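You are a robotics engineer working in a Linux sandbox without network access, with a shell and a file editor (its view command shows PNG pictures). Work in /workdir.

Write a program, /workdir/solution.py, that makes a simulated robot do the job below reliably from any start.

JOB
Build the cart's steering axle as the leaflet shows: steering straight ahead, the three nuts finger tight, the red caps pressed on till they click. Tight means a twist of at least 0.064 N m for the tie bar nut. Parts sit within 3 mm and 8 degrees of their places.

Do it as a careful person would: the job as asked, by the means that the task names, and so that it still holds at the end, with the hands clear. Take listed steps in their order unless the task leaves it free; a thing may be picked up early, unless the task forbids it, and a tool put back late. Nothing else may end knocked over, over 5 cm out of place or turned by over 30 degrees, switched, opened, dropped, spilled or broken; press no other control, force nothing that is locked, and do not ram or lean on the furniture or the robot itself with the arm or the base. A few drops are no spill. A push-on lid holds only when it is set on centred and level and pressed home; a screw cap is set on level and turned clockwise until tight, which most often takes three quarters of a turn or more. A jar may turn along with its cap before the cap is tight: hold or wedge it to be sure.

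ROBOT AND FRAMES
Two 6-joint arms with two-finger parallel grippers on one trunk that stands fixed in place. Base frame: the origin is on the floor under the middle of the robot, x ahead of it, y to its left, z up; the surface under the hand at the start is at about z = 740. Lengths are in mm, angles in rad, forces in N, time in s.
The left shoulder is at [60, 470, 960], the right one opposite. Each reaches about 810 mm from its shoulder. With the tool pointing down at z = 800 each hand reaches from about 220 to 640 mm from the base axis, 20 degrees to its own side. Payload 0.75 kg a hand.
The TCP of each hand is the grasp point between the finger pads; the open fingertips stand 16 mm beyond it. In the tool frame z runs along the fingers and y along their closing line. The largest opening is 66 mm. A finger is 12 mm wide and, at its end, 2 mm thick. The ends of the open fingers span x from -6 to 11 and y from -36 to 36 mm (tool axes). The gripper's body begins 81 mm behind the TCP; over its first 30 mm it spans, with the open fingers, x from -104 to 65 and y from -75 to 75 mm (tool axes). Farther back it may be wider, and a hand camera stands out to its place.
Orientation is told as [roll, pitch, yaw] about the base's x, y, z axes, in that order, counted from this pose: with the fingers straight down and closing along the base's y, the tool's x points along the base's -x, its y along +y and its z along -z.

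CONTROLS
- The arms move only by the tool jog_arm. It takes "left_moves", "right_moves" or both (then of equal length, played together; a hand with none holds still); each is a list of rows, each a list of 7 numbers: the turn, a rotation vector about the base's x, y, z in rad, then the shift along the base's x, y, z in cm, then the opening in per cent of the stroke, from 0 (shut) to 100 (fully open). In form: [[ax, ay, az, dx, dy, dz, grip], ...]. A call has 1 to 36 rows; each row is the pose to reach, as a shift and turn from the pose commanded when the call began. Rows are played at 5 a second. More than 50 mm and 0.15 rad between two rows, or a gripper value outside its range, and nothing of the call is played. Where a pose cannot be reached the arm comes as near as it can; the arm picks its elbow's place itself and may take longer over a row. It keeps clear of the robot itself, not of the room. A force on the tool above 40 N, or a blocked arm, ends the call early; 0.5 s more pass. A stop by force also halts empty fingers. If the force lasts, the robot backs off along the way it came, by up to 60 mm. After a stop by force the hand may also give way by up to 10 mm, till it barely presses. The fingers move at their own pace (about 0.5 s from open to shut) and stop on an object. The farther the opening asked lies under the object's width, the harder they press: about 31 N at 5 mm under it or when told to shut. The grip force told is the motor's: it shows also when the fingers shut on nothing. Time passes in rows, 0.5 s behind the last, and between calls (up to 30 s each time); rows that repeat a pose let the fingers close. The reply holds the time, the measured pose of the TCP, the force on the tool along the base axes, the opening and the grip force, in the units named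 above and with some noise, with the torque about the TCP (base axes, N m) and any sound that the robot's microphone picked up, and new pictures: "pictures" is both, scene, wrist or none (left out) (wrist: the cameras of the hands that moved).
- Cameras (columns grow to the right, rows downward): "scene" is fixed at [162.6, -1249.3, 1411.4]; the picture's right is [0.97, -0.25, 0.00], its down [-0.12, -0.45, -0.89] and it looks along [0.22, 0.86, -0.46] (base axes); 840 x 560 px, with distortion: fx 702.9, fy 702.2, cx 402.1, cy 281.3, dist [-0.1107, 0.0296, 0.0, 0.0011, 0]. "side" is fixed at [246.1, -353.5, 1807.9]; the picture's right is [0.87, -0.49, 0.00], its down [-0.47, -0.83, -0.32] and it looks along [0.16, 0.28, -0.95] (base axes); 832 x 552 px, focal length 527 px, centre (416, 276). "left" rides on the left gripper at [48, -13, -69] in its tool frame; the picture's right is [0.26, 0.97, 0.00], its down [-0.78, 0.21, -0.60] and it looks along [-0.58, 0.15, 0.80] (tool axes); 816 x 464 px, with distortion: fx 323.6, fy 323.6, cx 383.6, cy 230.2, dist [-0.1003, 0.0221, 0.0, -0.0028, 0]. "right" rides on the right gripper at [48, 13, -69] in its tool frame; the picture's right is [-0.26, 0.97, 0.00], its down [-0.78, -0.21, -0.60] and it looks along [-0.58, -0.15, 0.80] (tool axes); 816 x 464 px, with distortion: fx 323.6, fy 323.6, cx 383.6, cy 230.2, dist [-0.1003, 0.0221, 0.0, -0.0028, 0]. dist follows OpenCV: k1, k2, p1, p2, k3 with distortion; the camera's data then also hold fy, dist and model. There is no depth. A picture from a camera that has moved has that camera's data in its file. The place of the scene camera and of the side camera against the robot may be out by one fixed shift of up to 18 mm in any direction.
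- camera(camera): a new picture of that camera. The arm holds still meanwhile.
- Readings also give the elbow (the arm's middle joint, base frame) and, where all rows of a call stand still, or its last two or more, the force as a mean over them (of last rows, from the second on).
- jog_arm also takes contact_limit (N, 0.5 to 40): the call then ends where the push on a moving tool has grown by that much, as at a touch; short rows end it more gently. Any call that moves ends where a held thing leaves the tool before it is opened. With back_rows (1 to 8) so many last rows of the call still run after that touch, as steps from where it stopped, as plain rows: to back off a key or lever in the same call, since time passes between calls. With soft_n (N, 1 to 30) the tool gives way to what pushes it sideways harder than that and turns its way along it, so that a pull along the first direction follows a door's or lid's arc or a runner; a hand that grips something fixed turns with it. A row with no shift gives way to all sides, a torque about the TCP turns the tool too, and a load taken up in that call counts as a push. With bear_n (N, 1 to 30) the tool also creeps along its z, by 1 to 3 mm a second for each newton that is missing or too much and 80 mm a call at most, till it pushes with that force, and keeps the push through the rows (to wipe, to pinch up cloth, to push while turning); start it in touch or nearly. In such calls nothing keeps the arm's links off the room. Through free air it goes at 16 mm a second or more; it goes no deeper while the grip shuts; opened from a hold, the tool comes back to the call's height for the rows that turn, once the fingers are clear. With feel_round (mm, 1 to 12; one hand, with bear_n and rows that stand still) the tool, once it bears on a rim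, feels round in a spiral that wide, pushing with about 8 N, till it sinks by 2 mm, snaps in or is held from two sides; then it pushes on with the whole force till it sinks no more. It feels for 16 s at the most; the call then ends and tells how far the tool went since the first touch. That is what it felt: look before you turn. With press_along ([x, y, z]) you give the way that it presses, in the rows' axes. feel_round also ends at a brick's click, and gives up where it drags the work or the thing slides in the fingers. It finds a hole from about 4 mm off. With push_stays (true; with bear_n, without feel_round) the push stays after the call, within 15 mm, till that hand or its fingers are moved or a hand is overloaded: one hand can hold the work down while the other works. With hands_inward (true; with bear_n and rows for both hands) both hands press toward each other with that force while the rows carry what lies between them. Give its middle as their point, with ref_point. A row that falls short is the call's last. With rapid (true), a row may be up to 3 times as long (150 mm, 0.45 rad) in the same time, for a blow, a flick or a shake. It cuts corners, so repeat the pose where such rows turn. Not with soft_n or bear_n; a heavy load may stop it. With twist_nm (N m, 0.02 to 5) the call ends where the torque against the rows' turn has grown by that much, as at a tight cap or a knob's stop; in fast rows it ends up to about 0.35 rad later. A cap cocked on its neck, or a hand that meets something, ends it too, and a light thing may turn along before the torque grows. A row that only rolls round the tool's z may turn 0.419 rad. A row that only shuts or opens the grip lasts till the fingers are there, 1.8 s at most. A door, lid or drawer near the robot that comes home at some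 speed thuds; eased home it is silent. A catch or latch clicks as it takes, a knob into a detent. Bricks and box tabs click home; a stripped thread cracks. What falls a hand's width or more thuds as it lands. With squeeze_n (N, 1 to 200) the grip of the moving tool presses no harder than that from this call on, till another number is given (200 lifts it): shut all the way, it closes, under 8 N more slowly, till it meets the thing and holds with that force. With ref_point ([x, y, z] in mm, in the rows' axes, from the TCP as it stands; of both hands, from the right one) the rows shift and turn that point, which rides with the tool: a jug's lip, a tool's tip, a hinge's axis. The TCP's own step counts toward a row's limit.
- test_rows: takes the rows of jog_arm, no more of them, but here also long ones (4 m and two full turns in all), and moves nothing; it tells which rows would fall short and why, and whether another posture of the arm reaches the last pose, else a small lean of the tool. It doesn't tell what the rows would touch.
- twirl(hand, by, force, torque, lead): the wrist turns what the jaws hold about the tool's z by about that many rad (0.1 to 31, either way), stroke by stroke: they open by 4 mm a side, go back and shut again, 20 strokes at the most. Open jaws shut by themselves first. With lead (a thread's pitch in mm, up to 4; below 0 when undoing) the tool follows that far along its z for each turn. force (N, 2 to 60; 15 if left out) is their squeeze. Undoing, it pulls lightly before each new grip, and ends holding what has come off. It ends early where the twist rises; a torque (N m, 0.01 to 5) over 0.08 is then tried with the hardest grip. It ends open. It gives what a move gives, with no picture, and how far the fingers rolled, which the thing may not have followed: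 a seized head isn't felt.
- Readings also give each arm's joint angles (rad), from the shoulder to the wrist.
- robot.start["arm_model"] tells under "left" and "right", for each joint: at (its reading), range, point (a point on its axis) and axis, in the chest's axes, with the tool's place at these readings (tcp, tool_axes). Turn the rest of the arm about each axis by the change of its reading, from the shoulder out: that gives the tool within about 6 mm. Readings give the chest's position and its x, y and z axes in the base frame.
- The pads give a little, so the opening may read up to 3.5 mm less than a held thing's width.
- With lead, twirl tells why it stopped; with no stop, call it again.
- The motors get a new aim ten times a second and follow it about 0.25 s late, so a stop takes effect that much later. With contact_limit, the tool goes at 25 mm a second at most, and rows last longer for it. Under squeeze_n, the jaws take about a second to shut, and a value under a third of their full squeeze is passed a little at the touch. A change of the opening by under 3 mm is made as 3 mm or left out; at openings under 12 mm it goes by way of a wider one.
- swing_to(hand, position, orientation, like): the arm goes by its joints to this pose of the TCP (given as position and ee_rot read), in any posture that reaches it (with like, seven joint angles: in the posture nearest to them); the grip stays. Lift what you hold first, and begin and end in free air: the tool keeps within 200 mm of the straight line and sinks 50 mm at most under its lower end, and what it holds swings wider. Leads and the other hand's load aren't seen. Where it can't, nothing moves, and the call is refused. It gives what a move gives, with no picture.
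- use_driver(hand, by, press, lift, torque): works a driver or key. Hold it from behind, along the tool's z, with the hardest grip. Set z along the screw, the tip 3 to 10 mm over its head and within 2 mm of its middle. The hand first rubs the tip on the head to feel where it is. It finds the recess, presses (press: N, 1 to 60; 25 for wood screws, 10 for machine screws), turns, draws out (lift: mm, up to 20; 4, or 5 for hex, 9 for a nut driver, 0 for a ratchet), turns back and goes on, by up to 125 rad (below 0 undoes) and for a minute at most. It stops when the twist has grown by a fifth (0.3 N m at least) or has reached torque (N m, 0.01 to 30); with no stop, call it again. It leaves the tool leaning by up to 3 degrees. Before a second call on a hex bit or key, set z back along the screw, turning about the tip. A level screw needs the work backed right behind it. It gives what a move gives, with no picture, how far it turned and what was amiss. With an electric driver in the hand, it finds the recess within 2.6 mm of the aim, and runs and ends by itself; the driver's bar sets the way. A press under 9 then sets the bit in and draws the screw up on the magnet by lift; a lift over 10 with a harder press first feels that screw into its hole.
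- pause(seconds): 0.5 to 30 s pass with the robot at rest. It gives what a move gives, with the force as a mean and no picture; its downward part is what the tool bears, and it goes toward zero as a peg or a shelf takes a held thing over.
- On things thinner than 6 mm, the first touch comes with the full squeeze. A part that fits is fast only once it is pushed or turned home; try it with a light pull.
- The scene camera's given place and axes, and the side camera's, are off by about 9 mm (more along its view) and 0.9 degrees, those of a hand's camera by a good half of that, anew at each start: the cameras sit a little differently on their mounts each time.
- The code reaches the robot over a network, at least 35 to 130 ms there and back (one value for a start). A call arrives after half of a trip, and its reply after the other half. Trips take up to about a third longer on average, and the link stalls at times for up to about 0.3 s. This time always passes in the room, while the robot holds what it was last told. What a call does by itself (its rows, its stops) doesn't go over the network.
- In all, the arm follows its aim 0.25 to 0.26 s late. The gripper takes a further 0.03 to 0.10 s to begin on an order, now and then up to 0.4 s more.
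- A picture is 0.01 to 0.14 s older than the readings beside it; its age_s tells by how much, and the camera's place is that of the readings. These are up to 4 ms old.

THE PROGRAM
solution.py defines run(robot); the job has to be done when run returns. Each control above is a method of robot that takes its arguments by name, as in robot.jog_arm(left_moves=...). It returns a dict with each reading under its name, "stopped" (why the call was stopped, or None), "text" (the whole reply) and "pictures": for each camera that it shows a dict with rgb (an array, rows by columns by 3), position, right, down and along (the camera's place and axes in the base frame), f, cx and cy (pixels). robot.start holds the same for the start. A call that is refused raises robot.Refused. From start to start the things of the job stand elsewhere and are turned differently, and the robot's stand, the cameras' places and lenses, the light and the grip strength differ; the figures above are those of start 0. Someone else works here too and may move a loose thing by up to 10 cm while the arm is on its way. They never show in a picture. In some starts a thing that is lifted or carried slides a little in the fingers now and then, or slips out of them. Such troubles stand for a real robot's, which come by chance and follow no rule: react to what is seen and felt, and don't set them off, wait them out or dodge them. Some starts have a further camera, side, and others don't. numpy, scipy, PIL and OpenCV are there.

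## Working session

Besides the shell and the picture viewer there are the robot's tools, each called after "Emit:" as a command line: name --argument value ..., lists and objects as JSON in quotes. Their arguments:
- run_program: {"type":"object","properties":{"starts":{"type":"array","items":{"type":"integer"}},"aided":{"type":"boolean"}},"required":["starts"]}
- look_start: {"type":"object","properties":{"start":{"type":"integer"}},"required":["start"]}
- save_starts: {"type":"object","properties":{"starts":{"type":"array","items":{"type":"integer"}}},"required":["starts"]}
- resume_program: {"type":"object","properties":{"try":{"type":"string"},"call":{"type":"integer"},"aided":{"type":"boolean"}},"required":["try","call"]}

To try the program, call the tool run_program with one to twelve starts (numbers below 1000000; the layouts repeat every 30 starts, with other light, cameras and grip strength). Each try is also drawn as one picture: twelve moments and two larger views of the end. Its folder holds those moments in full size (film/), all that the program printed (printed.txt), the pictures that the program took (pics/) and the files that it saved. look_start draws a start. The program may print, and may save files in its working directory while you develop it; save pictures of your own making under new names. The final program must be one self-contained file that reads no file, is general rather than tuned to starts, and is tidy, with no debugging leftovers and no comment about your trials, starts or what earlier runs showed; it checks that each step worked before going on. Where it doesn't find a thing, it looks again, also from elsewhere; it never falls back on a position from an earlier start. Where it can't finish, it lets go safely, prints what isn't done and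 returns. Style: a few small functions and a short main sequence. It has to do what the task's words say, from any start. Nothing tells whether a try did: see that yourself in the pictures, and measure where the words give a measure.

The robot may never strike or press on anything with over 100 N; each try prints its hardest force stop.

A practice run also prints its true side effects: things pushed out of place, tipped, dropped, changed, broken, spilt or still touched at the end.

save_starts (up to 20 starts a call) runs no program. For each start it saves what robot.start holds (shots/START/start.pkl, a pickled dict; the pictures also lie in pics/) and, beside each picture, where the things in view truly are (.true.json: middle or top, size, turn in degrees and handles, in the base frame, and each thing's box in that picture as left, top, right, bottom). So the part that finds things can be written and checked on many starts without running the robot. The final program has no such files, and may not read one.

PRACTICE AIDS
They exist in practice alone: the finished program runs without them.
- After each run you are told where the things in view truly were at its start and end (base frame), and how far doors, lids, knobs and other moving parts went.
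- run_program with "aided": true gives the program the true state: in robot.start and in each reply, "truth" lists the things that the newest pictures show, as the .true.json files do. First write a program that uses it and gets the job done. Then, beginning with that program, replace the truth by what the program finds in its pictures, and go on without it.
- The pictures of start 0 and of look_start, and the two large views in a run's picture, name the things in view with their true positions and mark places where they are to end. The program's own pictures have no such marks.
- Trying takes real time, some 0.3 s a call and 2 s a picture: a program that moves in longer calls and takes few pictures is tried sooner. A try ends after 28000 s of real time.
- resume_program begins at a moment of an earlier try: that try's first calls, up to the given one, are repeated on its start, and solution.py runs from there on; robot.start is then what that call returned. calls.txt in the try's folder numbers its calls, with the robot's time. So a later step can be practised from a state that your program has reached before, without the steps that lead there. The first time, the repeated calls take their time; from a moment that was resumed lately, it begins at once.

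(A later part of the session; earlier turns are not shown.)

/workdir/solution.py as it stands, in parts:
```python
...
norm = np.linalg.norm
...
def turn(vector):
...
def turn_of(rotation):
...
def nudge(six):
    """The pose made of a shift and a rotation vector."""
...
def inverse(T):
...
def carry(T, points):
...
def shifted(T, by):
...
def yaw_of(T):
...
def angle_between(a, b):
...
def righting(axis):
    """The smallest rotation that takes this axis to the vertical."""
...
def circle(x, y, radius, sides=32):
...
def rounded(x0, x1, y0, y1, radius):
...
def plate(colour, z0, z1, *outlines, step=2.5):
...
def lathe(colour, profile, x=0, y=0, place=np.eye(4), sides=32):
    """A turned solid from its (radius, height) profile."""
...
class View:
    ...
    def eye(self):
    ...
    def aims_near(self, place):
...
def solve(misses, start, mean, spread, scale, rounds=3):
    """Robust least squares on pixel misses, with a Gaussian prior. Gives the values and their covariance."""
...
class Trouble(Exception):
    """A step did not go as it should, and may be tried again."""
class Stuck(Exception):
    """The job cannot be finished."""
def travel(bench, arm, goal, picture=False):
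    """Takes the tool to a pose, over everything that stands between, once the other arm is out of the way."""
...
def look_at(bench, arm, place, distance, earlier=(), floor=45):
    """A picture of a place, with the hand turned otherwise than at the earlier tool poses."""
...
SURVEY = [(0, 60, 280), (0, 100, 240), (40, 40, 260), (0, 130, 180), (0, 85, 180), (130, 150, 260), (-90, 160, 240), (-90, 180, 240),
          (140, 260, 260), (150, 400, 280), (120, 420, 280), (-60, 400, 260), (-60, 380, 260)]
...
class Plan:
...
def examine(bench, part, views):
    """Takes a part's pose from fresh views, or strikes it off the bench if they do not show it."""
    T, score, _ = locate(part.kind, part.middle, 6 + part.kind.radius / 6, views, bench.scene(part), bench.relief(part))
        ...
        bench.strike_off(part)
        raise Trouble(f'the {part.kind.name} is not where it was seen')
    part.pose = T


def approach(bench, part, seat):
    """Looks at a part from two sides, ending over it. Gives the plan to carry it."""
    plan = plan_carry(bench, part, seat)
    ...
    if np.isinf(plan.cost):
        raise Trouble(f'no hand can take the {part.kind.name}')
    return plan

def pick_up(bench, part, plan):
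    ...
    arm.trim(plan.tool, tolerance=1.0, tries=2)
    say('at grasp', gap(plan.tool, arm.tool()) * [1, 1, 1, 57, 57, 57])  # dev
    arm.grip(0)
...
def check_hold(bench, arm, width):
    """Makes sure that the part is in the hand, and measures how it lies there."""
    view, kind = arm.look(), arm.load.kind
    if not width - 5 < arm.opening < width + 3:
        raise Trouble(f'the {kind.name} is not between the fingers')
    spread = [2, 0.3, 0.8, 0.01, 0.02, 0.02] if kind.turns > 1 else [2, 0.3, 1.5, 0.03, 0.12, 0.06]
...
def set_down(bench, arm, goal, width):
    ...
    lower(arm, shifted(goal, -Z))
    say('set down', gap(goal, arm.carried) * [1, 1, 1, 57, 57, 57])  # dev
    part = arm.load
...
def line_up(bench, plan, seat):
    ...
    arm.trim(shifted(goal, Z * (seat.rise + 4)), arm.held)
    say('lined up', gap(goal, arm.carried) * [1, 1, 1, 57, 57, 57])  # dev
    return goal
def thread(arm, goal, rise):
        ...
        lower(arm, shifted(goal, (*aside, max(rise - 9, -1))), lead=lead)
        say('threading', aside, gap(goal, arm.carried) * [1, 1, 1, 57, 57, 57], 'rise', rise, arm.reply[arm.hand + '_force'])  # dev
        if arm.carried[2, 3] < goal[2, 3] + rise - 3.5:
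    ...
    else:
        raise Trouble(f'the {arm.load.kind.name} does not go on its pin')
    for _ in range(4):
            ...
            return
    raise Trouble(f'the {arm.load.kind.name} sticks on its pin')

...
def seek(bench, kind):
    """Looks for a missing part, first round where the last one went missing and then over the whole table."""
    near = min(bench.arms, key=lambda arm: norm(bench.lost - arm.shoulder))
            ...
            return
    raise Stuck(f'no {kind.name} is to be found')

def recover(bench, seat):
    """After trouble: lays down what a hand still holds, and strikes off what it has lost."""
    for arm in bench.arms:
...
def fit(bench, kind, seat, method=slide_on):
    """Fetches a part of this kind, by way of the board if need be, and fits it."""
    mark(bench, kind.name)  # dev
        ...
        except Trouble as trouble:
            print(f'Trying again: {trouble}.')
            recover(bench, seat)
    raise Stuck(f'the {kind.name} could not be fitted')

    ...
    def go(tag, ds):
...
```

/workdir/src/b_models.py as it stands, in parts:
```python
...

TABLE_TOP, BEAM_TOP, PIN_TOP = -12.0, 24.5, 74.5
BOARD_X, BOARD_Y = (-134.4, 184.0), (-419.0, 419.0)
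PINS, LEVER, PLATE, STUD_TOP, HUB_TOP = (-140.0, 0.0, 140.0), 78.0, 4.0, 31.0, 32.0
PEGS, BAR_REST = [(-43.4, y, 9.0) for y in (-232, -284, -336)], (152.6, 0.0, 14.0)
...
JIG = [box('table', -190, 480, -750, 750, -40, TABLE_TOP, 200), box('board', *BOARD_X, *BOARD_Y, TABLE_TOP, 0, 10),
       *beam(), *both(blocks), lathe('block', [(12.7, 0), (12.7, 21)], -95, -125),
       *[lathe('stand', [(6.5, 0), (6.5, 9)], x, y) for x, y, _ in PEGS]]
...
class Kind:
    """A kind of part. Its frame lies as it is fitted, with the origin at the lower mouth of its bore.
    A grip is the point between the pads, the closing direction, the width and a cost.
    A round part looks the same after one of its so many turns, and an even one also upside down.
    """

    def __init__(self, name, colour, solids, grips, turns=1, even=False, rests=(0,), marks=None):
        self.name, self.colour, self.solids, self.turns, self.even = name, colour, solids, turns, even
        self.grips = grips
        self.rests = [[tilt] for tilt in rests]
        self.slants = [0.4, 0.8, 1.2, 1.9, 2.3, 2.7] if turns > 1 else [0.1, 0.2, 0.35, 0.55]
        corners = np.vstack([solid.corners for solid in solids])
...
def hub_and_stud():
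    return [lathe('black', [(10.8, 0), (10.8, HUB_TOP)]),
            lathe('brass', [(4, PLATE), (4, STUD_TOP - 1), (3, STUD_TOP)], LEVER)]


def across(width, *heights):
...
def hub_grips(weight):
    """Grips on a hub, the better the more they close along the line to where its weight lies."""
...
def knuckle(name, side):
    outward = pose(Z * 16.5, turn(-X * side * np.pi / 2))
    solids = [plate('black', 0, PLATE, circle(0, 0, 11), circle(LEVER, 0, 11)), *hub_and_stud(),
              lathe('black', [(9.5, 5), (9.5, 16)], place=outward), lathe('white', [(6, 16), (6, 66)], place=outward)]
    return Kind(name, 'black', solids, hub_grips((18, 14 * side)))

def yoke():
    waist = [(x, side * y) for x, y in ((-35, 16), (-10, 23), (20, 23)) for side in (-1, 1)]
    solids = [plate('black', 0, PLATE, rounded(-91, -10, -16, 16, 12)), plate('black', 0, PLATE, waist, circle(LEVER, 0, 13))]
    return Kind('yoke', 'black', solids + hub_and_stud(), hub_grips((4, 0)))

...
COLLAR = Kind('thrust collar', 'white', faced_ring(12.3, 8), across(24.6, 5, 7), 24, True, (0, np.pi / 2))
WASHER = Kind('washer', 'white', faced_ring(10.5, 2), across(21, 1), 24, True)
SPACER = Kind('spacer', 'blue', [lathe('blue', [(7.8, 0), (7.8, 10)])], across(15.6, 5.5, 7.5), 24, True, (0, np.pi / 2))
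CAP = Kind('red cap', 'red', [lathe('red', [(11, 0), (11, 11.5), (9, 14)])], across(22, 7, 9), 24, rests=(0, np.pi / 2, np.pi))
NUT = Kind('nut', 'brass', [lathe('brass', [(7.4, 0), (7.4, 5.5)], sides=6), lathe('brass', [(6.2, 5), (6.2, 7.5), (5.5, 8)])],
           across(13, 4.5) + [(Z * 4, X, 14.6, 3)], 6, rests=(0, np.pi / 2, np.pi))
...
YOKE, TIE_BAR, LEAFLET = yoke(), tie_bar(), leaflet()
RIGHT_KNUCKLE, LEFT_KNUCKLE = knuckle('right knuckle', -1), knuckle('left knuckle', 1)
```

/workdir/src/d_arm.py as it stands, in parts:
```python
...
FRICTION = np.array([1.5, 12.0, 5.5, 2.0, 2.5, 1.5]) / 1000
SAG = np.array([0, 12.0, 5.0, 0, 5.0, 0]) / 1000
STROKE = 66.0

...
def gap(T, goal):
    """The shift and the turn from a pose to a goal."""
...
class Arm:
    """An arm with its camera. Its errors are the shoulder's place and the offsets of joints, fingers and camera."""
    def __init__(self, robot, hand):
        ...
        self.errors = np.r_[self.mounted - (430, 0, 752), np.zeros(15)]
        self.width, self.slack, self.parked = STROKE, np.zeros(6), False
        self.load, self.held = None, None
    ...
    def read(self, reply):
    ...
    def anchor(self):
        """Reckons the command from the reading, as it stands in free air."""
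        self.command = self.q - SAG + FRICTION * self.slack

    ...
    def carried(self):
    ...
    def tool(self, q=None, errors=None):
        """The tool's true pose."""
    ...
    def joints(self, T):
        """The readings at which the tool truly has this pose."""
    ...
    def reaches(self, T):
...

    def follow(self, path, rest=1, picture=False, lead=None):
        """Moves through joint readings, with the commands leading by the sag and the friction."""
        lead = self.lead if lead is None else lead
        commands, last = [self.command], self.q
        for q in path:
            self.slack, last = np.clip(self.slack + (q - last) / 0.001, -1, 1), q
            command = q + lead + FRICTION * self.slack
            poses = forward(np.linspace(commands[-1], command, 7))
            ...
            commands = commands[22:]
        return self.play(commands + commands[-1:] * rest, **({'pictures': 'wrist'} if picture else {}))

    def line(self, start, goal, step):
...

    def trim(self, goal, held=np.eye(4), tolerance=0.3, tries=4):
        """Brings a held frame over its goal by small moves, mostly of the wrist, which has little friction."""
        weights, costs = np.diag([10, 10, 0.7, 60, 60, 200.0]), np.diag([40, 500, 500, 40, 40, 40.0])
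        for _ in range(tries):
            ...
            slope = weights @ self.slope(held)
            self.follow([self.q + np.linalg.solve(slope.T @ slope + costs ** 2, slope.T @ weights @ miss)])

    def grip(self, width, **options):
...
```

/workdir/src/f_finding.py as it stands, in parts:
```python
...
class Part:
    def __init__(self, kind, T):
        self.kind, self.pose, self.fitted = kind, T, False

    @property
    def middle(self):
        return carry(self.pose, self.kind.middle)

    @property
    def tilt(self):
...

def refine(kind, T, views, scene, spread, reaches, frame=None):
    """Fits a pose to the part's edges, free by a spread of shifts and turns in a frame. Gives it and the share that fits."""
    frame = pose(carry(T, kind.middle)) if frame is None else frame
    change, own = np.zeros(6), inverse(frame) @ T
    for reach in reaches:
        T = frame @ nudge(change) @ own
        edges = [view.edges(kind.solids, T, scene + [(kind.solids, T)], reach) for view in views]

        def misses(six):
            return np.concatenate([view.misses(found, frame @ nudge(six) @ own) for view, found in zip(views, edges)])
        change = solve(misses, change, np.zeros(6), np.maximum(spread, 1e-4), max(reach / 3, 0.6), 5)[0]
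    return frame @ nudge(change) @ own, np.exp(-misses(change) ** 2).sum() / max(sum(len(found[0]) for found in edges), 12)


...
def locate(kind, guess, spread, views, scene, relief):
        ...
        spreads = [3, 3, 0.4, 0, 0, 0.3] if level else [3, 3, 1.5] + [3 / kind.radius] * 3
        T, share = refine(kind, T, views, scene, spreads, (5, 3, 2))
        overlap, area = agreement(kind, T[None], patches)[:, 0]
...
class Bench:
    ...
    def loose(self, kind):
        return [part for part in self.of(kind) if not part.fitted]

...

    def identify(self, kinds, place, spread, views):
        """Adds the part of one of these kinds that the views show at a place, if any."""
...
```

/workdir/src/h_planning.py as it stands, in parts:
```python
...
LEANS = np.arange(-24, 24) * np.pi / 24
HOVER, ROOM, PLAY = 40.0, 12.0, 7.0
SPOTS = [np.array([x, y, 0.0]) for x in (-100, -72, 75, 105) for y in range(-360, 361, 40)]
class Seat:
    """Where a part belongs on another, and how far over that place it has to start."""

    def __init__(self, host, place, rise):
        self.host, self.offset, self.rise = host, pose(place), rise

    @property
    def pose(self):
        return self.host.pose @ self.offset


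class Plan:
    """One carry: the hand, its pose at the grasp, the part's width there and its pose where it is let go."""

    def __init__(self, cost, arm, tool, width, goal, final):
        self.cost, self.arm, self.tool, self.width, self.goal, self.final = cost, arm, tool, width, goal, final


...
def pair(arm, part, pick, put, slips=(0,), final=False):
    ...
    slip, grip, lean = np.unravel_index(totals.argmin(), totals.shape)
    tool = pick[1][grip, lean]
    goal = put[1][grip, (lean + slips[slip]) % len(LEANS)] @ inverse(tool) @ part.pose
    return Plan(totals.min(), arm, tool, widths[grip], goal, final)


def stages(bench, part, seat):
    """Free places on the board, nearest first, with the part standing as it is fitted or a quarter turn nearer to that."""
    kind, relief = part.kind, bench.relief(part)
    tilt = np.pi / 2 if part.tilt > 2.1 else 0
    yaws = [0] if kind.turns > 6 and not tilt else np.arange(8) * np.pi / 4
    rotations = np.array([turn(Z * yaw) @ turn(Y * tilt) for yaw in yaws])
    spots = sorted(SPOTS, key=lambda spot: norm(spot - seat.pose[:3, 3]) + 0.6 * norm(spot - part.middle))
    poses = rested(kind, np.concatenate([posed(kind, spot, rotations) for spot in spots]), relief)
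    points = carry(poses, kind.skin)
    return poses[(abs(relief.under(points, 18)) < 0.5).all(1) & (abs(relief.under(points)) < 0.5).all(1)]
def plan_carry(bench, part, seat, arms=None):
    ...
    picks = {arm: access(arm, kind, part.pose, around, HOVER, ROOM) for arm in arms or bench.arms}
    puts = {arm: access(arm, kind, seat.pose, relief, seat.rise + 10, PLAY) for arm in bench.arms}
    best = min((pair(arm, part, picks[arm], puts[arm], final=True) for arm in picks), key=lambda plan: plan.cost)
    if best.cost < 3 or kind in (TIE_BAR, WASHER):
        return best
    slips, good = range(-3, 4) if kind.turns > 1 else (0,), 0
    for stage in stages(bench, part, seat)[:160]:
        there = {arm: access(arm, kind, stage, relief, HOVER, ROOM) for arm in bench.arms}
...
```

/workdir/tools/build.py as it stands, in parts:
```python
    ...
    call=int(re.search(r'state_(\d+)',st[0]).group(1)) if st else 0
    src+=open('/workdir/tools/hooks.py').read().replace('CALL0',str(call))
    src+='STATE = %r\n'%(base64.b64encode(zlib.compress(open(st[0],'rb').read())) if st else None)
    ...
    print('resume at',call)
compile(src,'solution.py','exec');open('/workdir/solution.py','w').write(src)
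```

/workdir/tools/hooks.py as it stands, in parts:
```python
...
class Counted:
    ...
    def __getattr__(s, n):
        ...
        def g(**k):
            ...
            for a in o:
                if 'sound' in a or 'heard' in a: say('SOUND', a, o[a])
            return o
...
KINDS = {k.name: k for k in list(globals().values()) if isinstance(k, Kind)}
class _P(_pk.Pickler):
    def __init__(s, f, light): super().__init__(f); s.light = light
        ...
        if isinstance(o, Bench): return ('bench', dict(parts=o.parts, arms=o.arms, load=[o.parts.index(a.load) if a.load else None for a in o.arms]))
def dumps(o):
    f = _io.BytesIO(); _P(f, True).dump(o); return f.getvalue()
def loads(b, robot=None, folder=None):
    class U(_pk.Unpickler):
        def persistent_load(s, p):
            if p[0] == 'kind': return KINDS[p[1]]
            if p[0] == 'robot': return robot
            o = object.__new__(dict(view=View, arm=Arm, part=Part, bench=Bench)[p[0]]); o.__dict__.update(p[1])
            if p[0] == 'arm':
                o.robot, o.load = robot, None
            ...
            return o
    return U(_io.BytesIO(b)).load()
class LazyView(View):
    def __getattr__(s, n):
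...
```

```bash
cd /workdir && cp -r src /tmp/src_old && python3 - <<'E'
import re
def sub(f,a,b,n=1):
    s=open(f).read(); assert a in s,(f,a); open(f,'w').write(s.replace(a,b) if n==0 else s.replace(a,b,n))
f='src/b_models.py'
sub(f,"-12.0, 24.5, 74.5","-12.0, 24.7, 74.7")
sub(f,"78.0, 4.0, 31.0, 32.0","80.0, 4.0, 30.3, 32.0")
sub(f,"""    A round part looks the same after one of its so many turns, and an even one also upside down.
    \"\"\"

    def __init__(self, name, colour, solids, grips, turns=1, even=False, rests=(0,), marks=None):
        self.name, self.colour, self.solids, self.turns, self.even = name, colour, solids, turns, even
        self.grips = grips
""","""    A round part looks the same after one of its so many turns, and an even one also upside down.
    A link swings on a kingpin, and is steered by its handle.
    \"\"\"

    def __init__(self, name, colour, solids, grips, turns=1, even=False, rests=(0,), marks=None, handle=None):
        self.name, self.colour, self.solids, self.turns, self.even = name, colour, solids, turns, even
        self.grips, self.handle = grips, handle and Kind(name, colour, solids, handle, marks=[None])
""")
sub(f,"""    return [lathe('black', [(10.8, 0), (10.8, HUB_TOP)]),
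            lathe('brass', [(4, PLATE), (4, STUD_TOP - 1), (3, STUD_TOP)], LEVER)]
""","""    return [lathe('black', [(10.7, 0), (10.7, HUB_TOP)]),
            lathe('brass', [(4, PLATE), (4, STUD_TOP - 1.4), (2.6, STUD_TOP)], LEVER)]


def plate_grips(x, width):
    return [((x, 0, 1.5), side * Y, width, 0) for side in (-1, 1)]
""")
sub(f,"""    outward = pose(Z * 16.5,""","""    outward = pose(Z * 17,""")
sub(f,"""[(9.5, 5), (9.5, 16)], place=outward), lathe('white', [(6, 16), (6, 66)], place=outward)]
    return Kind(name, 'black', solids, hub_grips((18, 14 * side)))""","""[(9, 5), (9, 16.6)], place=outward), lathe('white', [(5.9, 16.6), (5.9, 66)], place=outward)]
    return Kind(name, 'black', solids, hub_grips((18, 14 * side)), handle=plate_grips(64, 22))""")
sub(f,"""((-35, 16), (-10, 23), (20, 23)) for side in (-1, 1)]
    solids = [plate('black', 0, PLATE, rounded(-91, -10, -16, 16, 12)), plate('black', 0, PLATE, waist, circle(LEVER, 0, 13))]
    return Kind('yoke', 'black', solids + hub_and_stud(), hub_grips((4, 0)))""","""((-40, 16), (-12, 23), (20, 23)) for side in (-1, 1)]
    solids = [plate('black', 0, PLATE, outline) for outline in (rounded(-94, -10, -16, 16, 12.5), [*waist, *rounded(50, 92, -15.3, 15.3, 12)])]
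    return Kind('yoke', 'black', solids + hub_and_stud(), hub_grips((4, 0)), handle=plate_grips(-70, 32))""")
sub(f,"across(21, 1), 24, True)","across(21, 1, 2.6), 24, True)")

f='src/d_arm.py'
sub(f,"STROKE = 66.0","STIFFNESS = np.array([100, 265, 227, 40, 100, 10]) * 1000.0\nSTROKE = 66.0")
sub(f,"self.width, self.slack, self.parked = STROKE, np.zeros(6), False","self.width, self.slack, self.lead, self.parked = STROKE, np.zeros(6), -SAG, False")
sub(f,"self.command = self.q - SAG + FRICTION * self.slack","self.command = self.q + self.lead + FRICTION * self.slack")
sub(f,"""    @property
    def lead(self):
        return self.command - self.q - FRICTION * self.slack

""","")
sub(f,"""    def follow(self, path, rest=1, picture=False, lead=None):
        \"\"\"Moves through joint readings, with the commands leading by the sag and the friction.\"\"\"
        lead = self.lead if lead is None else lead
""","""    def follow(self, path, picture=False, touch=False):
        \"\"\"Moves through joint readings. The commands lead by the friction, and by the sag as it was last seen in free air.\"\"\"
""")
sub(f,"command = q + lead + FRICTION","command = q + self.lead + FRICTION")
sub(f,"""        return self.play(commands + commands[-1:] * rest, **({'pictures': 'wrist'} if picture else {}))
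""","""        whole = self.play(commands + commands[-1:], **({'pictures': 'wrist'} if picture else {}))
        if not touch:
            self.lead = self.command - self.q - FRICTION * self.slack
        return whole
""")
sub(f,"""    def trim(self, goal, held=np.eye(4), tolerance=0.3, tries=4):""","""    def trim(self, goal, held=np.eye(4), tolerance=0.6, tries=3, touch=False):""")
sub(f,"""            self.follow([self.q + np.linalg.solve(slope.T @ slope + costs ** 2, slope.T @ weights @ miss)])
""","""            step = np.linalg.solve(slope.T @ slope + costs ** 2, slope.T @ weights @ miss)
            self.follow([self.q + 0.85 * step], touch=touch)

    def press(self, force):
        \"\"\"Bears straight down from where the held part stands, by winding up each joint's spring for its share.\"\"\"
        load = -force * self.slope(self.held)[2] / STIFFNESS
        self.slack = np.clip(load / 0.002, -1, 1)
        command = self.q + self.lead + FRICTION * self.slack + load
        self.play([*np.linspace(self.command, command, 4)[1:], command])
""")
sub(f,"""        weights, costs = np.diag([10, 10, 0.7, 60, 60, 200.0]), np.diag([40, 500, 500, 40, 40, 40.0])""","""        weights, costs = np.diag([10, 10, 2, 60, 60, 200.0]), np.diag([40, 400, 400, 40, 40, 40.0])""")

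f='src/f_finding.py'
sub(f,"self.kind, self.pose, self.fitted = kind, T, False","self.kind, self.pose, self.seat = kind, T, None")
sub(f,'''def refine(kind, T, views, scene, spread, reaches, frame=None):
    """Fits a pose to the part's edges, free by a spread of shifts and turns in a frame. Gives it and the share that fits."""
    frame = pose(carry(T, kind.middle)) if frame is None else frame
    change, own = np.zeros(6), inverse(frame) @ T
    for reach in reaches:
        T = frame @ nudge(change) @ own
        edges = [view.edges(kind.solids, T, scene + [(kind.solids, T)], reach) for view in views]

        def misses(six):
            return np.concatenate([view.misses(found, frame @ nudge(six) @ own) for view, found in zip(views, edges)])
        change = solve(misses, change, np.zeros(6), np.maximum(spread, 1e-4), max(reach / 3, 0.6), 5)[0]
    return frame @ nudge(change) @ own, np.exp(-misses(change) ** 2).sum() / max(sum(len(found[0]) for found in edges), 12)
''','''def fit_edges(bodies, views, scene, spread, reaches):
    """Fits the values that place some bodies to their edges. Gives the values and the share of the edges that fits."""
    values = np.zeros(len(spread))
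    for reach in reaches:
        placed = bodies(values)
        edges = [(view, rank, view.edges(*body, scene + placed, reach)) for view in views for rank, body in enumerate(placed)]

        def misses(values):
            placed = bodies(values)
            return np.concatenate([view.misses(found, placed[rank][1]) for view, rank, found in edges])
        values = solve(misses, values, 0, np.maximum(spread, 1e-4), max(reach / 3, 0.6), 5)[0]
    return values, np.exp(-misses(values) ** 2).sum() / max(sum(len(found[0]) for *_, found in edges), 12)


def refine(kind, T, views, scene, spread, reaches, frame=None):
    """Fits a part's pose, free by a spread of shifts and turns in a frame. Gives it and the share of its edges that fits."""
    frame = pose(carry(T, kind.middle)) if frame is None else frame
    own = inverse(frame) @ T
    change, share = fit_edges(lambda six: [(kind.solids, frame @ nudge(six) @ own)], views, scene, spread, reaches)
    return frame @ nudge(change) @ own, share
''')
sub(f,"T, share = refine(kind, T, views, scene, spreads, (5, 3, 2))","T, share = refine(kind, T, views, scene, spreads, (5, 3, 2) if kind.turns > 1 else (12, 6, 3, 2))")
sub(f,"if not part.fitted]","if not part.seat]")
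sub(f,'''    def identify(self, kinds''','''    def swing(self, link, angle):
        """Notes a link's angle, and with that the places of what rides on it or is tied to it."""
        fitted, tied = [part for part in self.parts if part.seat], any(bar.seat for bar in self.of(TIE_BAR))
        for part in fitted:
            if part is link or (tied and link.kind.handle and part.kind.handle):
                part.pose = pose(part.pose[:3, 3], turn(Z * angle))
        for part in fitted:
            part.pose = pose(part.seat.pose[:3, 3], part.pose[:3, :3])

    def track(self, view, host):
        """Measures how a host has swung, if it is a link. Gives the shift by which this view sees the whole axle displaced."""
        if host.kind.handle:
            swings = np.arange(-45, 46) * 0.03
            poses = host.pose @ pose(rotation=turn(Z * swings[:, None]))
            overlap, area = agreement(host.kind, poses, [Patch(view, host.pose[:3, 3], 100, self.scene(host))])
            self.swing(host, yaw_of(poses[(overlap + 0.12 * area.mean() * (swings == 0)).argmax()]))
        angle = yaw_of(host.pose)

        def bodies(values):
            self.swing(host, angle + values[3])
            return [(part.kind.solids, shifted(part.pose, values[:3])) for part in [self.beam] + self.parts if part.seat or part is self.beam]
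        scene = [(JIG[:1], np.eye(4))] + [(part.kind.solids, part.pose) for part in self.parts if not part.seat]
        values, share = fit_edges(bodies, [view], scene, [1, 1, 0.5, 0.05], (10, 5, 3, 2) if host.kind.handle else (5, 3, 2))
        self.swing(host, angle + values[3])
        say('track', host.kind.name, round(share, 2), values[:3], round(np.degrees(angle + values[3]), 1))  # dev
        event('track', host.kind, shifted(host.pose, values[:3]), [view], self.parts, self.parts.index(host) if host in self.parts else -1)  # dev
        return values[:3]

    def identify(self, kinds''')

f='src/h_planning.py'
sub(f,'''    """Where a part belongs on another, and how far over that place it has to start."""

    def __init__(self, host, place, rise):
        self.host, self.offset, self.rise = host, pose(place), rise

    @property
    def pose(self):
        return self.host.pose @ self.offset
''','''    """Where a part belongs on another, how far over that place it has to start, and how far over it it is let go."""

    def __init__(self, host, place, rise, drop=0):
        self.host, self.place, self.rise, self.drop = host, place, rise, drop

    @property
    def pose(self):
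        return pose(carry(self.host.pose, self.place))
''')
sub(f,'''def stages(bench, part, seat):
    """Free places on the board, nearest first, with the part standing as it is fitted or a quarter turn nearer to that."""
    kind, relief = part.kind, bench.relief(part)
    tilt = np.pi / 2 if part.tilt > 2.1 else 0
    yaws = [0] if kind.turns > 6 and not tilt else np.arange(8) * np.pi / 4
    rotations = np.array([turn(Z * yaw) @ turn(Y * tilt) for yaw in yaws])
    spots = sorted(SPOTS, key=lambda spot: norm(spot - seat.pose[:3, 3]) + 0.6 * norm(spot - part.middle))
    poses = rested(kind, np.concatenate([posed(kind, spot, rotations) for spot in spots]), relief)
''','''def free_places(bench, part, seat, rotations):
    """The part's poses at free places on the board, those on its way to the seat first."""
    kind, relief = part.kind, bench.relief(part)
    spots = sorted(SPOTS, key=lambda spot: norm(spot - seat.pose[:3, 3]) + 0.6 * norm(spot - part.middle))
    poses = rested(kind, np.concatenate([posed(kind, spot, rotations) for spot in spots]), relief)
''')
sub(f,"HOVER, ROOM, PLAY","YAWS = turn(Z * np.arange(8)[:, None] * np.pi / 4)\nHOVER, ROOM, PLAY")
sub(f,"puts = {arm: access(arm, kind, seat.pose, relief, seat.rise + 10, PLAY) for arm in bench.arms}","""puts = {arm: access(arm, kind, shifted(seat.pose, Z * seat.drop), relief, seat.rise + 10, PLAY) for arm in bench.arms}
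    for costs, _ in puts.values():
        costs += 300 * LEANS ** 2 * (kind is NUT)""")
sub(f,"""    for stage in stages(bench, part, seat)[:160]:""","""    rotations = YAWS @ turn(Y * np.pi / 2) if part.tilt > 2.1 else YAWS[:1] if kind.turns > 6 else YAWS
    for stage in free_places(bench, part, seat, rotations)[:160]:""")
sub(f,"if best.cost < 3 or kind in (TIE_BAR, WASHER):","if best.cost < 3 or (kind in (TIE_BAR, WASHER) and np.isfinite(best.cost)):")
E
cat > src/i_actions.py <<'E'

# ---------------------------------------------------------------- picking up and putting down

def examine(bench, part, views):
    """Takes a part's pose from fresh views, or strikes it off the bench if they do not show it."""
    T, score, _ = locate(part.kind, part.middle, 6 + part.kind.radius / 6, views, bench.scene(part), bench.relief(part))
    say('examine', part.kind.name, round(score, 2), carry(T, part.kind.middle), 'moved', carry(T, part.kind.middle) - part.middle, 'tilt', round(np.degrees(angle_between(T[:3, 2], Z))))  # dev
    event('examine', part.kind, T, views, bench.parts, bench.parts.index(part))  # dev
    if score < 0.35:
        bench.strike_off(part)
        raise Trouble(f'the {part.kind.name} is not where it was seen')
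    part.pose = T


def approach(bench, part, seat):
    """Looks at a part from two sides, ending over it. Gives the plan to carry it."""
    plan = plan_carry(bench, part, seat)
    arm, hover = plan.arm, shifted(plan.tool, Z * HOVER)
    views = [look_at(bench, arm, part.middle, 125 + 0.6 * part.kind.radius, [hover] * 2, 12)]
    arm.width = min(STROKE, plan.width + 30)
    travel(bench, arm, hover, picture=True)
    examine(bench, part, views + [arm.look()])
    plan = plan_carry(bench, part, seat, [arm])
    say('plan', arm.hand, round(plan.cost, 1), plan.final, plan.goal[:3, 3], 'tilt', round(np.degrees(angle_between(plan.tool[:3, 2], -Z))))  # dev
    if np.isinf(plan.cost):
        raise Trouble(f'no hand can take the {part.kind.name}')
    return plan


def take_hold(bench, part, plan):
    """Comes down on a part and shuts the fingers, which centre it between them."""
    arm, hover = plan.arm, shifted(plan.tool, Z * HOVER)
    arm.width = plan.width + ROOM
    if norm(gap(arm.tool(), hover) * (1, 1, 1, 60, 60, 60)) > 15:
        travel(bench, arm, hover)
    arm.slide(shifted(plan.tool, Z * 18))
    arm.slide(shifted(plan.tool, Z * 8))
    arm.slide(plan.tool, touch=True)
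    say('at grasp', gap(plan.tool, arm.tool()) * [1, 1, 1, 57, 57, 57])  # dev
    arm.trim(plan.tool, tolerance=1.8, tries=2)
    arm.grip(0)
    say('gripped', gap(plan.tool, arm.tool()) * [1, 1, 1, 57, 57, 57], arm.opening, 'of', plan.width)  # dev
    arm.load, arm.held = part, inverse(arm.tool()) @ part.pose
    arm.held[1, 3] = (inverse(plan.tool) @ part.pose)[1, 3]


def pick_up(bench, part, plan):
    take_hold(bench, part, plan)
    plan.arm.slide(shifted(plan.tool, Z * HOVER), picture=True)
    check_hold(bench, plan.arm, plan.width)


def check_hold(bench, arm, width):
    """Makes sure that the part is in the hand, and measures how it lies there."""
    view, kind = arm.look(), arm.load.kind
    if not width - 5 < arm.opening < width + 3:
        raise Trouble(f'the {kind.name} is not between the fingers')
    spread = [2, 0.3, 0.8, 0.01, 0.03, 0.02] if kind.turns > 1 else [2, 0.3, 1.5, 0.02, 0.06, 0.06]
    T, share = refine(kind, arm.carried, [view], bench.scene(), spread, (14, 8, 4, 2.5), arm.tool() @ pose(PAD))
    event('held', kind, T, [view], bench.parts, bench.parts.index(arm.load))  # dev
    held = inverse(arm.tool()) @ T
    say('in hand', round(share, 2), arm.opening, carry(held @ inverse(arm.held), PAD) - PAD, np.degrees(turn_of(held @ inverse(arm.held))))  # dev
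    arm.held, arm.load.pose = held, T


def let_go(arm, width, rise):
    """Takes the load off the arm's springs, opens the fingers and lifts the hand for a picture."""
    arm.slack = np.zeros(6)
    arm.follow([arm.q], touch=True)
    arm.load.pose, arm.load = arm.carried, None
    arm.grip(width + PLAY)
    arm.slide(shifted(arm.tool(), Z * rise), picture=True)


def lower(arm, goal, **options):
    """Moves the held part straight to a pose. Gives how far from it the part stays."""
    arm.slide(goal @ inverse(arm.held), **options)
    return arm.carried[:3, 3] - goal[:3, 3]


def set_down(bench, arm, goal, width):
    part, goal = arm.load, rested(arm.load.kind, goal, bench.relief())
    travel(bench, arm, shifted(goal, Z * 25) @ inverse(arm.held))
    lower(arm, shifted(goal, Z * 6))
    lower(arm, shifted(goal, -Z), touch=True)
    say('set down', gap(goal, arm.carried) * [1, 1, 1, 57, 57, 57])  # dev
    let_go(arm, width, HOVER)
    examine(bench, part, [arm.look()])


def seek(bench, kind):
    """Looks for a missing part, first round where the last one went missing and then over the whole table."""
    near = min(bench.arms, key=lambda arm: norm(bench.lost - arm.shoulder))
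    sweep = [(arm, np.array([x, y * arm.side, 0.0]), 0.8 * distance) for arm in sorted(bench.arms, key=lambda arm: arm is not near)
             for x, y, distance in SURVEY[::-1]]
    views = []
    for arm, place, distance in [(near, bench.lost, distance) for distance in (220, 220, 260, 150)] + sweep:
        views.append(look_at(bench, arm, place, distance, [view.tool for view in views if view.aims_near(place)], 25))
        if len(views) % 2 == 0:
            bench.take_stock(views[-6:], [kind])
        if bench.loose(kind):
            return
    raise Stuck(f'no {kind.name} is to be found')


def recover(bench, seat):
    """After trouble: lays down what a hand still holds, and strikes off what it has lost."""
    for arm in bench.arms:
        part = arm.load
        if part is not None:
            part.pose = arm.carried
            arm.slide(shifted(arm.tool(), Z * max(10, PIN_TOP + 15 - part.pose[2, 3])))
            if arm.opening > 8:
                lay_aside(bench, arm, seat)
            else:
                arm.load = None
                bench.strike_off(part)


def lay_aside(bench, arm, seat):
    part = arm.load
    poses = pose([BAR_REST]) if part.kind is TIE_BAR else free_places(bench, part, seat, YAWS @ part.pose[:3, :3])
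    tools = poses @ inverse(arm.held)
    costs = np.where(arm.reaches(shifted(tools, Z * HOVER)), hand_cost(arm, tools, arm.opening + PLAY, bench.relief()), np.inf)
    set_down(bench, arm, poses[costs.argmin()], arm.opening)


# ---------------------------------------------------------------- fitting parts

def likeliest(tried):
    """The offset from the sighted place at which a pin most likely is, given those at which it was not."""
    offsets = np.mgrid[-4:4.1:0.25, -4:4.1:0.25, 0:1].reshape(3, -1).T
    odds = np.exp(-(norm(offsets, axis=1) / 2.6) ** 2)
    for offset in tried:
        odds *= 1 - 0.7 * np.exp(-(norm((offsets - offset)[:, :2], axis=1) / 1.8) ** 2)
    return offsets[odds.argmax()]


def line_up(bench, plan, seat, aside):
    """Looks at the held part and its host, and holds it just over its pin. Gives its pose in the seat as the camera sees that."""
    arm = plan.arm
    lower(arm, pose(seat.pose[:3, 3] + aside + Z * (seat.rise + 8), plan.goal[:3, :3]), picture=True)
    check_hold(bench, arm, plan.width)
    shift = bench.track(arm.look(), seat.host)
    goal = pose(seat.pose[:3, 3] + shift, plan.goal[:3, :3])
    lower(arm, shifted(goal, aside + Z * (seat.rise + 3.5)))
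    arm.trim(shifted(goal, aside + Z * (seat.rise + 3)), arm.held, 0.8)
    say('lined up', aside[:2], gap(goal, arm.carried) * [1, 1, 1, 57, 57, 57])  # dev
    return goal


def thread(bench, plan, seat, depth):
    """Starts the held part on its pin by at least this depth, trying round about while it sits on top. Gives its pose in the seat."""
    arm, tried = plan.arm, []
    travel(bench, arm, shifted(plan.goal, Z * (seat.rise + 20)) @ inverse(arm.held))
    for _ in range(12):
        aside = likeliest(tried)
        goal = line_up(bench, plan, seat, aside)
        off = aside + lower(arm, shifted(goal, aside + Z * (seat.rise - depth - 3.5)), touch=True)
        say('threading', gap(goal, arm.carried) * [1, 1, 1, 57, 57, 57], 'rise', seat.rise, arm.reply[arm.hand + '_force'])  # dev
        if off[2] < 3.5 and norm(off[:2] - aside[:2]) < 4:
            return goal
        tried.append(off)
        arm.slide(shifted(arm.tool(), Z * 14))
    raise Trouble(f'the {arm.load.kind.name} does not go on its pin')


def slide_down(arm, goal):
    """Takes a part that is started on its pin down to its seat, rocking it where it binds."""
    for rock in np.vstack([np.zeros((2, 2)), circle(0, 0, 0.025, 4)]):
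        for _ in range(4):
            start = arm.carried[2, 3] - goal[2, 3]
            over = max(start - 16, -2.5)
            left = over + lower(arm, pose(goal[:3, 3] + Z * over, turn((*rock, 0)) @ goal[:3, :3]), touch=True)[2]
            say('down', rock, gap(goal, arm.carried) * [1, 1, 1, 57, 57, 57], arm.reply[arm.hand + '_force'])  # dev
            if left < 2.5:
                return
            if left > start - 4:
                break
    raise Trouble(f'the {arm.load.kind.name} sticks on its pin')


def check_seat(bench, part, seat, view):
    """Makes sure that a part that was let go lies in its seat."""
    part.pose, part.seat = pose(seat.pose[:3, 3], righting(part.pose[:3, 2]) @ part.pose[:3, :3]), seat
    shift, scene = bench.track(view, part if part.kind.handle else seat.host), bench.scene(part)
    T, share = refine(part.kind, shifted(part.pose, shift), [view], scene, [0.5, 0.5, 4, 0.01, 0.01, 0.01], (12, 6, 3, 2), seat.pose)
    overlap, area = agreement(part.kind, T[None], [Patch(view, part.middle, part.kind.radius + 15, scene)])[:, 0]
    say('seat', part.kind.name, round(overlap / max(area, 1), 2), round(share, 2), T[:3, 3] - shift - seat.pose[:3, 3])  # dev
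    event('seat', part.kind, T, [view], bench.parts, bench.parts.index(part))  # dev


def slide_on(bench, plan, seat):
    """Slides the held part down its pin or stud. On a link that is still free, this also brings the link straight."""
    arm, part = plan.arm, plan.arm.load
    goal = shifted(thread(bench, plan, seat, 4.5), Z * seat.drop)
    if part.kind is SPACER:
        goal = shifted(goal, seat.host.pose[:3, 3] + seat.place - seat.pose[:3, 3])
        bench.swing(seat.host, 0)
    slide_down(arm, goal)
    let_go(arm, plan.width, max(seat.rise + 10, HOVER))
    check_seat(bench, part, seat, arm.look())


def steer(bench, link, angle, tolerance):
    """Swings a link by its handle till it stands at an angle."""
    for _ in range(5):
        if abs(yaw_of(link.pose) - angle) < tolerance:
            return
        handle, relief, goal = Part(link.kind.handle, link.pose), bench.relief(), pose(link.pose[:3, 3], turn(Z * angle))
        plan = min((pair(arm, handle, *[access(arm, handle.kind, T, relief, HOVER, ROOM) for T in (link.pose, goal)])
                    for arm in bench.arms), key=lambda plan: plan.cost)
        arm, own = plan.arm, inverse(plan.tool) @ link.pose
        take_hold(bench, link, plan)
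        arm.load = None
        swings = np.linspace(yaw_of(link.pose), angle, int(abs(yaw_of(link.pose) - angle) / 0.08) + 2)[1:]
        arm.follow(arm.joints(pose(link.pose[:3, 3], turn(Z * swings[:, None])) @ inverse(own)))
        arm.trim(goal @ inverse(own), tolerance=0.4)
        say('steered', gap(goal @ inverse(own), arm.tool()) * [1, 1, 1, 57, 57, 57], arm.opening, arm.reply[arm.hand + '_force'])  # dev
        arm.grip(plan.width + ROOM)
        arm.slide(shifted(arm.tool(), Z * HOVER), picture=True)
        bench.swing(link, angle)
        bench.track(arm.look(), link)
    raise Stuck(f'the {link.kind.name} cannot be steered')


def fit(bench, kind, seat, method=slide_on):
    """Fetches a part of this kind, by way of the board if need be, and fits it."""
    mark(bench, kind.name)  # dev
    part = None
    for _ in range(14):
        try:
            recover(bench, seat)
            if not bench.loose(kind):
                seek(bench, kind)
            if part not in bench.loose(kind):
                part = min(bench.loose(kind), key=lambda part: plan_carry(bench, part, seat).cost)
            plan = approach(bench, part, seat)
            pick_up(bench, part, plan)
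            if plan.final:
                plan.goal = shifted(plan.goal, -Z * seat.drop)
                method(bench, plan, seat)
                return part
            set_down(bench, plan.arm, plan.goal @ plan.held @ plan.arm.held, plan.width)
        except Trouble as trouble:
            print(f'Trying again: {trouble}.')
    raise Stuck(f'the {kind.name} could not be fitted')
E
python3 - <<'E'
def sub(f,a,b,n=1):
    s=open(f).read(); assert a in s,(f,a); open(f,'w').write(s.replace(a,b,n))
f='/workdir/src/h_planning.py'
sub(f,'''    """One carry: the hand, its pose at the grasp, the part's width there and its pose where it is let go."""

    def __init__(self, cost, arm, tool, width, goal, final):
        self.cost, self.arm, self.tool, self.width, self.goal, self.final = cost, arm, tool, width, goal, final
''','''    """One carry: the hand, its poses at the grasp and at the release, the part's width and its pose at the release."""

    def __init__(self, cost, arm, tool, release, width, goal, final):
        self.cost, self.arm, self.tool, self.release = cost, arm, tool, release
        self.width, self.goal, self.final = width, goal, final
''')
sub(f,'''    tool = pick[1][grip, lean]
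    goal = put[1][grip, (lean + slips[slip]) % len(LEANS)] @ inverse(tool) @ part.pose
    return Plan(totals.min(), arm, tool, widths[grip], goal, final)
''','''    tool, release = pick[1][grip, lean], put[1][grip, (lean + slips[slip]) % len(LEANS)]
    return Plan(totals.min(), arm, tool, release, widths[grip], release @ inverse(tool) @ part.pose, final)
''')
sub('/workdir/src/i_actions.py',"plan.goal @ plan.held @ plan.arm.held","plan.release @ plan.arm.held")
f='/workdir/tools/hooks.py'
s=open(f).read()
a=s.index('class _P(');b=s.index('def dumps')
s=s[:a]+'''def _new(name): return object.__new__(globals()[name])
class _P(_pk.Pickler):
    def __init__(s, f, light): super().__init__(f); s.light = light
    def persistent_id(s, o):
        if o is _new: return ('new',)
        if isinstance(o, Kind): return ('kind', o.name)
        if isinstance(o, Counted): return ('robot',)
        if isinstance(o, View): return ('view', {k: v for k, v in o.__dict__.items() if k not in ('rgb', 'smooth', 'signals', 'fingers')})
    def reducer_override(s, o):
        for c, drop in ((Arm, ('robot', 'reply')), (Part, ()), (Seat, ()), (Bench, ('views',))):
            if isinstance(o, c): return _new, (c.__name__,), {k: v for k, v in o.__dict__.items() if k not in drop}
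        return NotImplemented
Part.seat = None
Arm.lead = -SAG
'''+s[b:]
s=s.replace("            if p[0] == 'robot': return robot\n","            if p[0] == 'robot': return robot\n            if p[0] == 'new': return _new\n")
s=s.replace("    return U(_io.BytesIO(b)).load()\n","""    o = U(_io.BytesIO(b)).load()
    if isinstance(o, Bench):
        o.views = []
        for a in o.arms:
            a.robot = robot
            if robot: a.read(robot.start)
    return o
""")
s=s.replace("""                if 'sound' in a or 'heard' in a: say('SOUND', a, o[a])""","""                if not a.startswith(('left_', 'right_', 'left j', 'right j', 'chest', 'time_s', 'stopped', 'text', 'pictures')): say('KEY', a, o[a])""")
open(f,'w').write(s)
E
cat > tools/x1.py <<'E'
def cap_test(how):
    def method(bench, plan, seat):
        arm, part = plan.arm, plan.arm.load
        def tell(t): say(t, gap(goal, arm.carried) * [1, 1, 1, 57, 57, 57], arm.reply[arm.hand + '_force'], arm.opening)
        travel(bench, arm, shifted(plan.goal, Z * (seat.rise + 20)) @ inverse(arm.held))
        goal = line_up(bench, plan, seat, np.zeros(3))
        for h in (0, 2.5, 5):
            lower(arm, shifted(goal, Z * (seat.rise - h)), touch=True); tell(f'cap -{h}')
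        if how < 2:
            for force in (5, 10, 15, 20, 25, 30):
                arm.press(force); tell(f'press {force}')
                if 'click' in arm.reply['text']: print(arm.reply['text']); break
        else:
            for force in (10, 25):
                arm.play([arm.command] * 15, bear_n=force); tell(f'bear {force}'); print(arm.reply['text'])
                if 'click' in arm.reply['text']: break
            arm.anchor()
        let_go(arm, plan.width, 40)
        check_seat(bench, part, seat, arm.look())
    return method

def run(robot):
    bench = resumed(robot)
    for y in PINS[::-1]:
        fit(bench, COLLAR, Seat(bench.beam, (0, y, BEAM_TOP), 50))
    links = [fit(bench, kind, Seat(bench.beam, (0, y, BEAM_TOP + 8), 42)) for kind, y in ((YOKE, 0), (RIGHT_KNUCKLE, -140), (LEFT_KNUCKLE, 140))]
    for i, y in enumerate(PINS[::-1]):
        fit(bench, CAP, Seat(bench.beam, (0, y, BEAM_TOP + 40), 10), cap_test(i))
    for link in links:
        fit(bench, SPACER, Seat(link, (LEVER, 0, PLATE), STUD_TOP - PLATE))
    mark(bench, 'end')
E
python3 tools/build.py 1500 tools/x1.py v/s0/state_0034.pkl && cat > /tmp/dry.py <<'E'
"""dry run of the built solution against the mock: catches crashes only"""
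import sys,re,os,tempfile,importlib.util
sys.path.insert(0,'/workdir/tools');import mock
spec=importlib.util.spec_from_file_location('m','/workdir/solution.py');m=importlib.util.module_from_spec(spec);spec.loader.exec_module(m)
import numpy as np
r=mock.Mock()
if m.STATE:
    B=m.loads(m._zl.decompress(m._b64.b64decode(m.STATE)))
    for a in B.arms: r.p[a.hand]=a.told[:3,3].copy();r.R[a.hand]=a.told[:3,:3].copy()
    r.start={**r.start,**r.reply()} if False else r.start
    st=r.reply();r0=r
    class W:
        Refused=r0.Refused;start=st
        def __getattr__(s,n): return getattr(r0,n)
    r=W()
m.examine=lambda *a:None
def ch(bench,arm,w): arm.look();arm.opening=w
m.check_hold=ch
_t=m.Bench.track
def tr(s,v,h):
    a=m.yaw_of(h.pose);_t(s,v,h);s.swing(h,a);return np.zeros(3)
m.Bench.track=tr
m.Arm.grip=lambda s,w,**k:setattr(s,'width',w)
os.chdir(tempfile.mkdtemp());m.run(r)
E
timeout 500 python3 /tmp/dry.py 2>&1 | grep -v "track\|down\|lined\|grasp\|gripped" | cut -c1-150 | tail -70
```

```text
resume at 34
[153] threading [-4.64  3.44 26.14  1.34  1.08 -0.39] rise 50 [-0.8, -0.1, -0.3]
[160] threading [-4.64  3.44 26.14  1.34  1.08 -0.39] rise 50 [-0.8, -0.1, -0.3]
[167] threading [-4.64  3.44 26.14  1.34  1.08 -0.39] rise 50 [-0.8, -0.1, -0.3]
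[174] threading [-4.64  3.44 26.14  1.34  1.08 -0.39] rise 50 [-0.8, -0.1, -0.3]
[181] threading [-4.64  3.44 26.14  1.34  1.08 -0.39] rise 50 [-0.8, -0.1, -0.3]
[188] threading [-4.64  3.44 26.14  1.34  1.08 -0.39] rise 50 [-0.8, -0.1, -0.3]
[195] threading [-4.64  3.44 26.14  1.34  1.08 -0.39] rise 50 [-0.8, -0.1, -0.3]
[202] threading [-4.64  3.44 26.14  1.34  1.08 -0.39] rise 50 [-0.8, -0.1, -0.3]
[209] threading [-4.64  3.44 26.14  1.34  1.08 -0.39] rise 50 [-0.8, -0.1, -0.3]
[216] threading [-4.64  3.44 26.14  1.34  1.08 -0.39] rise 50 [-0.8, -0.1, -0.3]
Trying again: the thrust collar does not go on its pin.
[220] plan left 0.0 True [  0.  140.   24.7] tilt 4
[231] threading [-4.8   3.51 26.15  1.16  1.33  0.09] rise 50 [-0.8, -0.1, -0.3]
[238] threading [-5.74  2.34 26.14  1.06  1.36  0.09] rise 50 [-0.8, -0.1, -0.3]
[245] threading [-5.74  2.34 26.14  1.06  1.36  0.09] rise 50 [-0.8, -0.1, -0.3]
[252] threading [-5.74  2.34 26.14  1.06  1.36  0.09] rise 50 [-0.8, -0.1, -0.3]
[259] threading [-5.74  2.34 26.14  1.06  1.36  0.09] rise 50 [-0.8, -0.1, -0.3]
[266] threading [-5.74  2.34 26.14  1.06  1.36  0.09] rise 50 [-0.8, -0.1, -0.3]
[273] threading [-5.74  2.34 26.14  1.06  1.36  0.09] rise 50 [-0.8, -0.1, -0.3]
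[280] threading [-5.74  2.34 26.14  1.06  1.36  0.09] rise 50 [-0.8, -0.1, -0.3]
[287] threading [-5.74  2.34 26.14  1.06  1.36  0.09] rise 50 [-0.8, -0.1, -0.3]
[294] threading [-5.74  2.34 26.14  1.06  1.36  0.09] rise 50 [-0.8, -0.1, -0.3]
[301] threading [-5.74  2.34 26.14  1.06  1.36  0.09] rise 50 [-0.8, -0.1, -0.3]
[308] threading [-5.74  2.34 26.14  1.06  1.36  0.09] rise 50 [-0.8, -0.1, -0.3]
Trying again: the thrust collar does not go on its pin.
[317] plan left 5.1 True [ -0.  140.   24.7] tilt 45
[330] threading [-2.24  5.39 26.32  1.44  1.21 -0.09] rise 50 [-0.8, -0.1, -0.3]
[337] threading [-2.25  5.39 26.31  1.44  1.21 -0.09] rise 50 [-0.8, -0.1, -0.3]
[344] threading [-2.25  5.39 26.31  1.44  1.21 -0.09] rise 50 [-0.8, -0.1, -0.3]
[351] threading [-2.25  5.39 26.31  1.44  1.21 -0.09] rise 50 [-0.8, -0.1, -0.3]
[358] threading [-2.25  5.39 26.31  1.44  1.21 -0.09] rise 50 [-0.8, -0.1, -0.3]
[365] threading [-2.25  5.39 26.31  1.44  1.21 -0.09] rise 50 [-0.8, -0.1, -0.3]
[372] threading [-2.25  5.39 26.31  1.44  1.21 -0.09] rise 50 [-0.8, -0.1, -0.3]
[379] threading [-2.25  5.39 26.31  1.44  1.21 -0.09] rise 50 [-0.8, -0.1, -0.3]
[386] threading [-2.25  5.39 26.31  1.44  1.21 -0.09] rise 50 [-0.8, -0.1, -0.3]
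[393] threading [-2.25  5.39 26.31  1.44  1.21 -0.09] rise 50 [-0.8, -0.1, -0.3]
[400] threading [-2.25  5.39 26.31  1.44  1.21 -0.09] rise 50 [-0.8, -0.1, -0.3]
[407] threading [-2.25  5.39 26.31  1.44  1.21 -0.09] rise 50 [-0.8, -0.1, -0.3]
Trying again: the thrust collar does not go on its pin.
[413] plan right inf True [  0.  140.   24.7] tilt 180
Trying again: no hand can take the thrust collar.
[417] plan right inf True [  0.  140.   24.7] tilt 180
Trying again: no hand can take the thrust collar.
[421] plan right inf True [  0.  140.   24.7] tilt 180
Trying again: no hand can take the thrust collar.
[425] plan right inf True [  0.  140.   24.7] tilt 180
Trying again: no hand can take the thrust collar.
[429] plan right inf True [  0.  140.   24.7] tilt 180
Trying again: no hand can take the thrust collar.
[433] plan right inf True [  0.  140.   24.7] tilt 180
Trying again: no hand can take the thrust collar.
[437] plan right inf True [  0.  140.   24.7] tilt 180
Trying again: no hand can take the thrust collar.
[441] plan right inf True [  0.  140.   24.7] tilt 180
Trying again: no hand can take the thrust collar.
[445] plan right inf True [  0.  140.   24.7] tilt 180
Trying again: no hand can take the thrust collar.
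[449] plan right inf True [  0.  140.   24.7] tilt 180
Traceback (most recent call last):
  File "/workdir/solution.py", line 1568, in run
    try: _inner_run(Counted(robot))
         ~~~~~~~~~~^^^^^^^^^^^^^^^^
  File "/workdir/solution.py", line 1486, in run
    fit(bench, COLLAR, Seat(bench.beam, (0, y, BEAM_TOP), 50))
    ~~~^^^^^^^^^^^^^^^^^^^^^^^^^^^^^^^^^^^^^^^^^^^^^^^^^^^^^^^
  File "/workdir/solution.py", line 1460, in fit
    raise Stuck(f'the {kind.name} could not be fitted')
m.Stuck: the thrust collar could not be fitted
Trying again: no hand can take the thrust collar.
real s 34 cpu s 45
```

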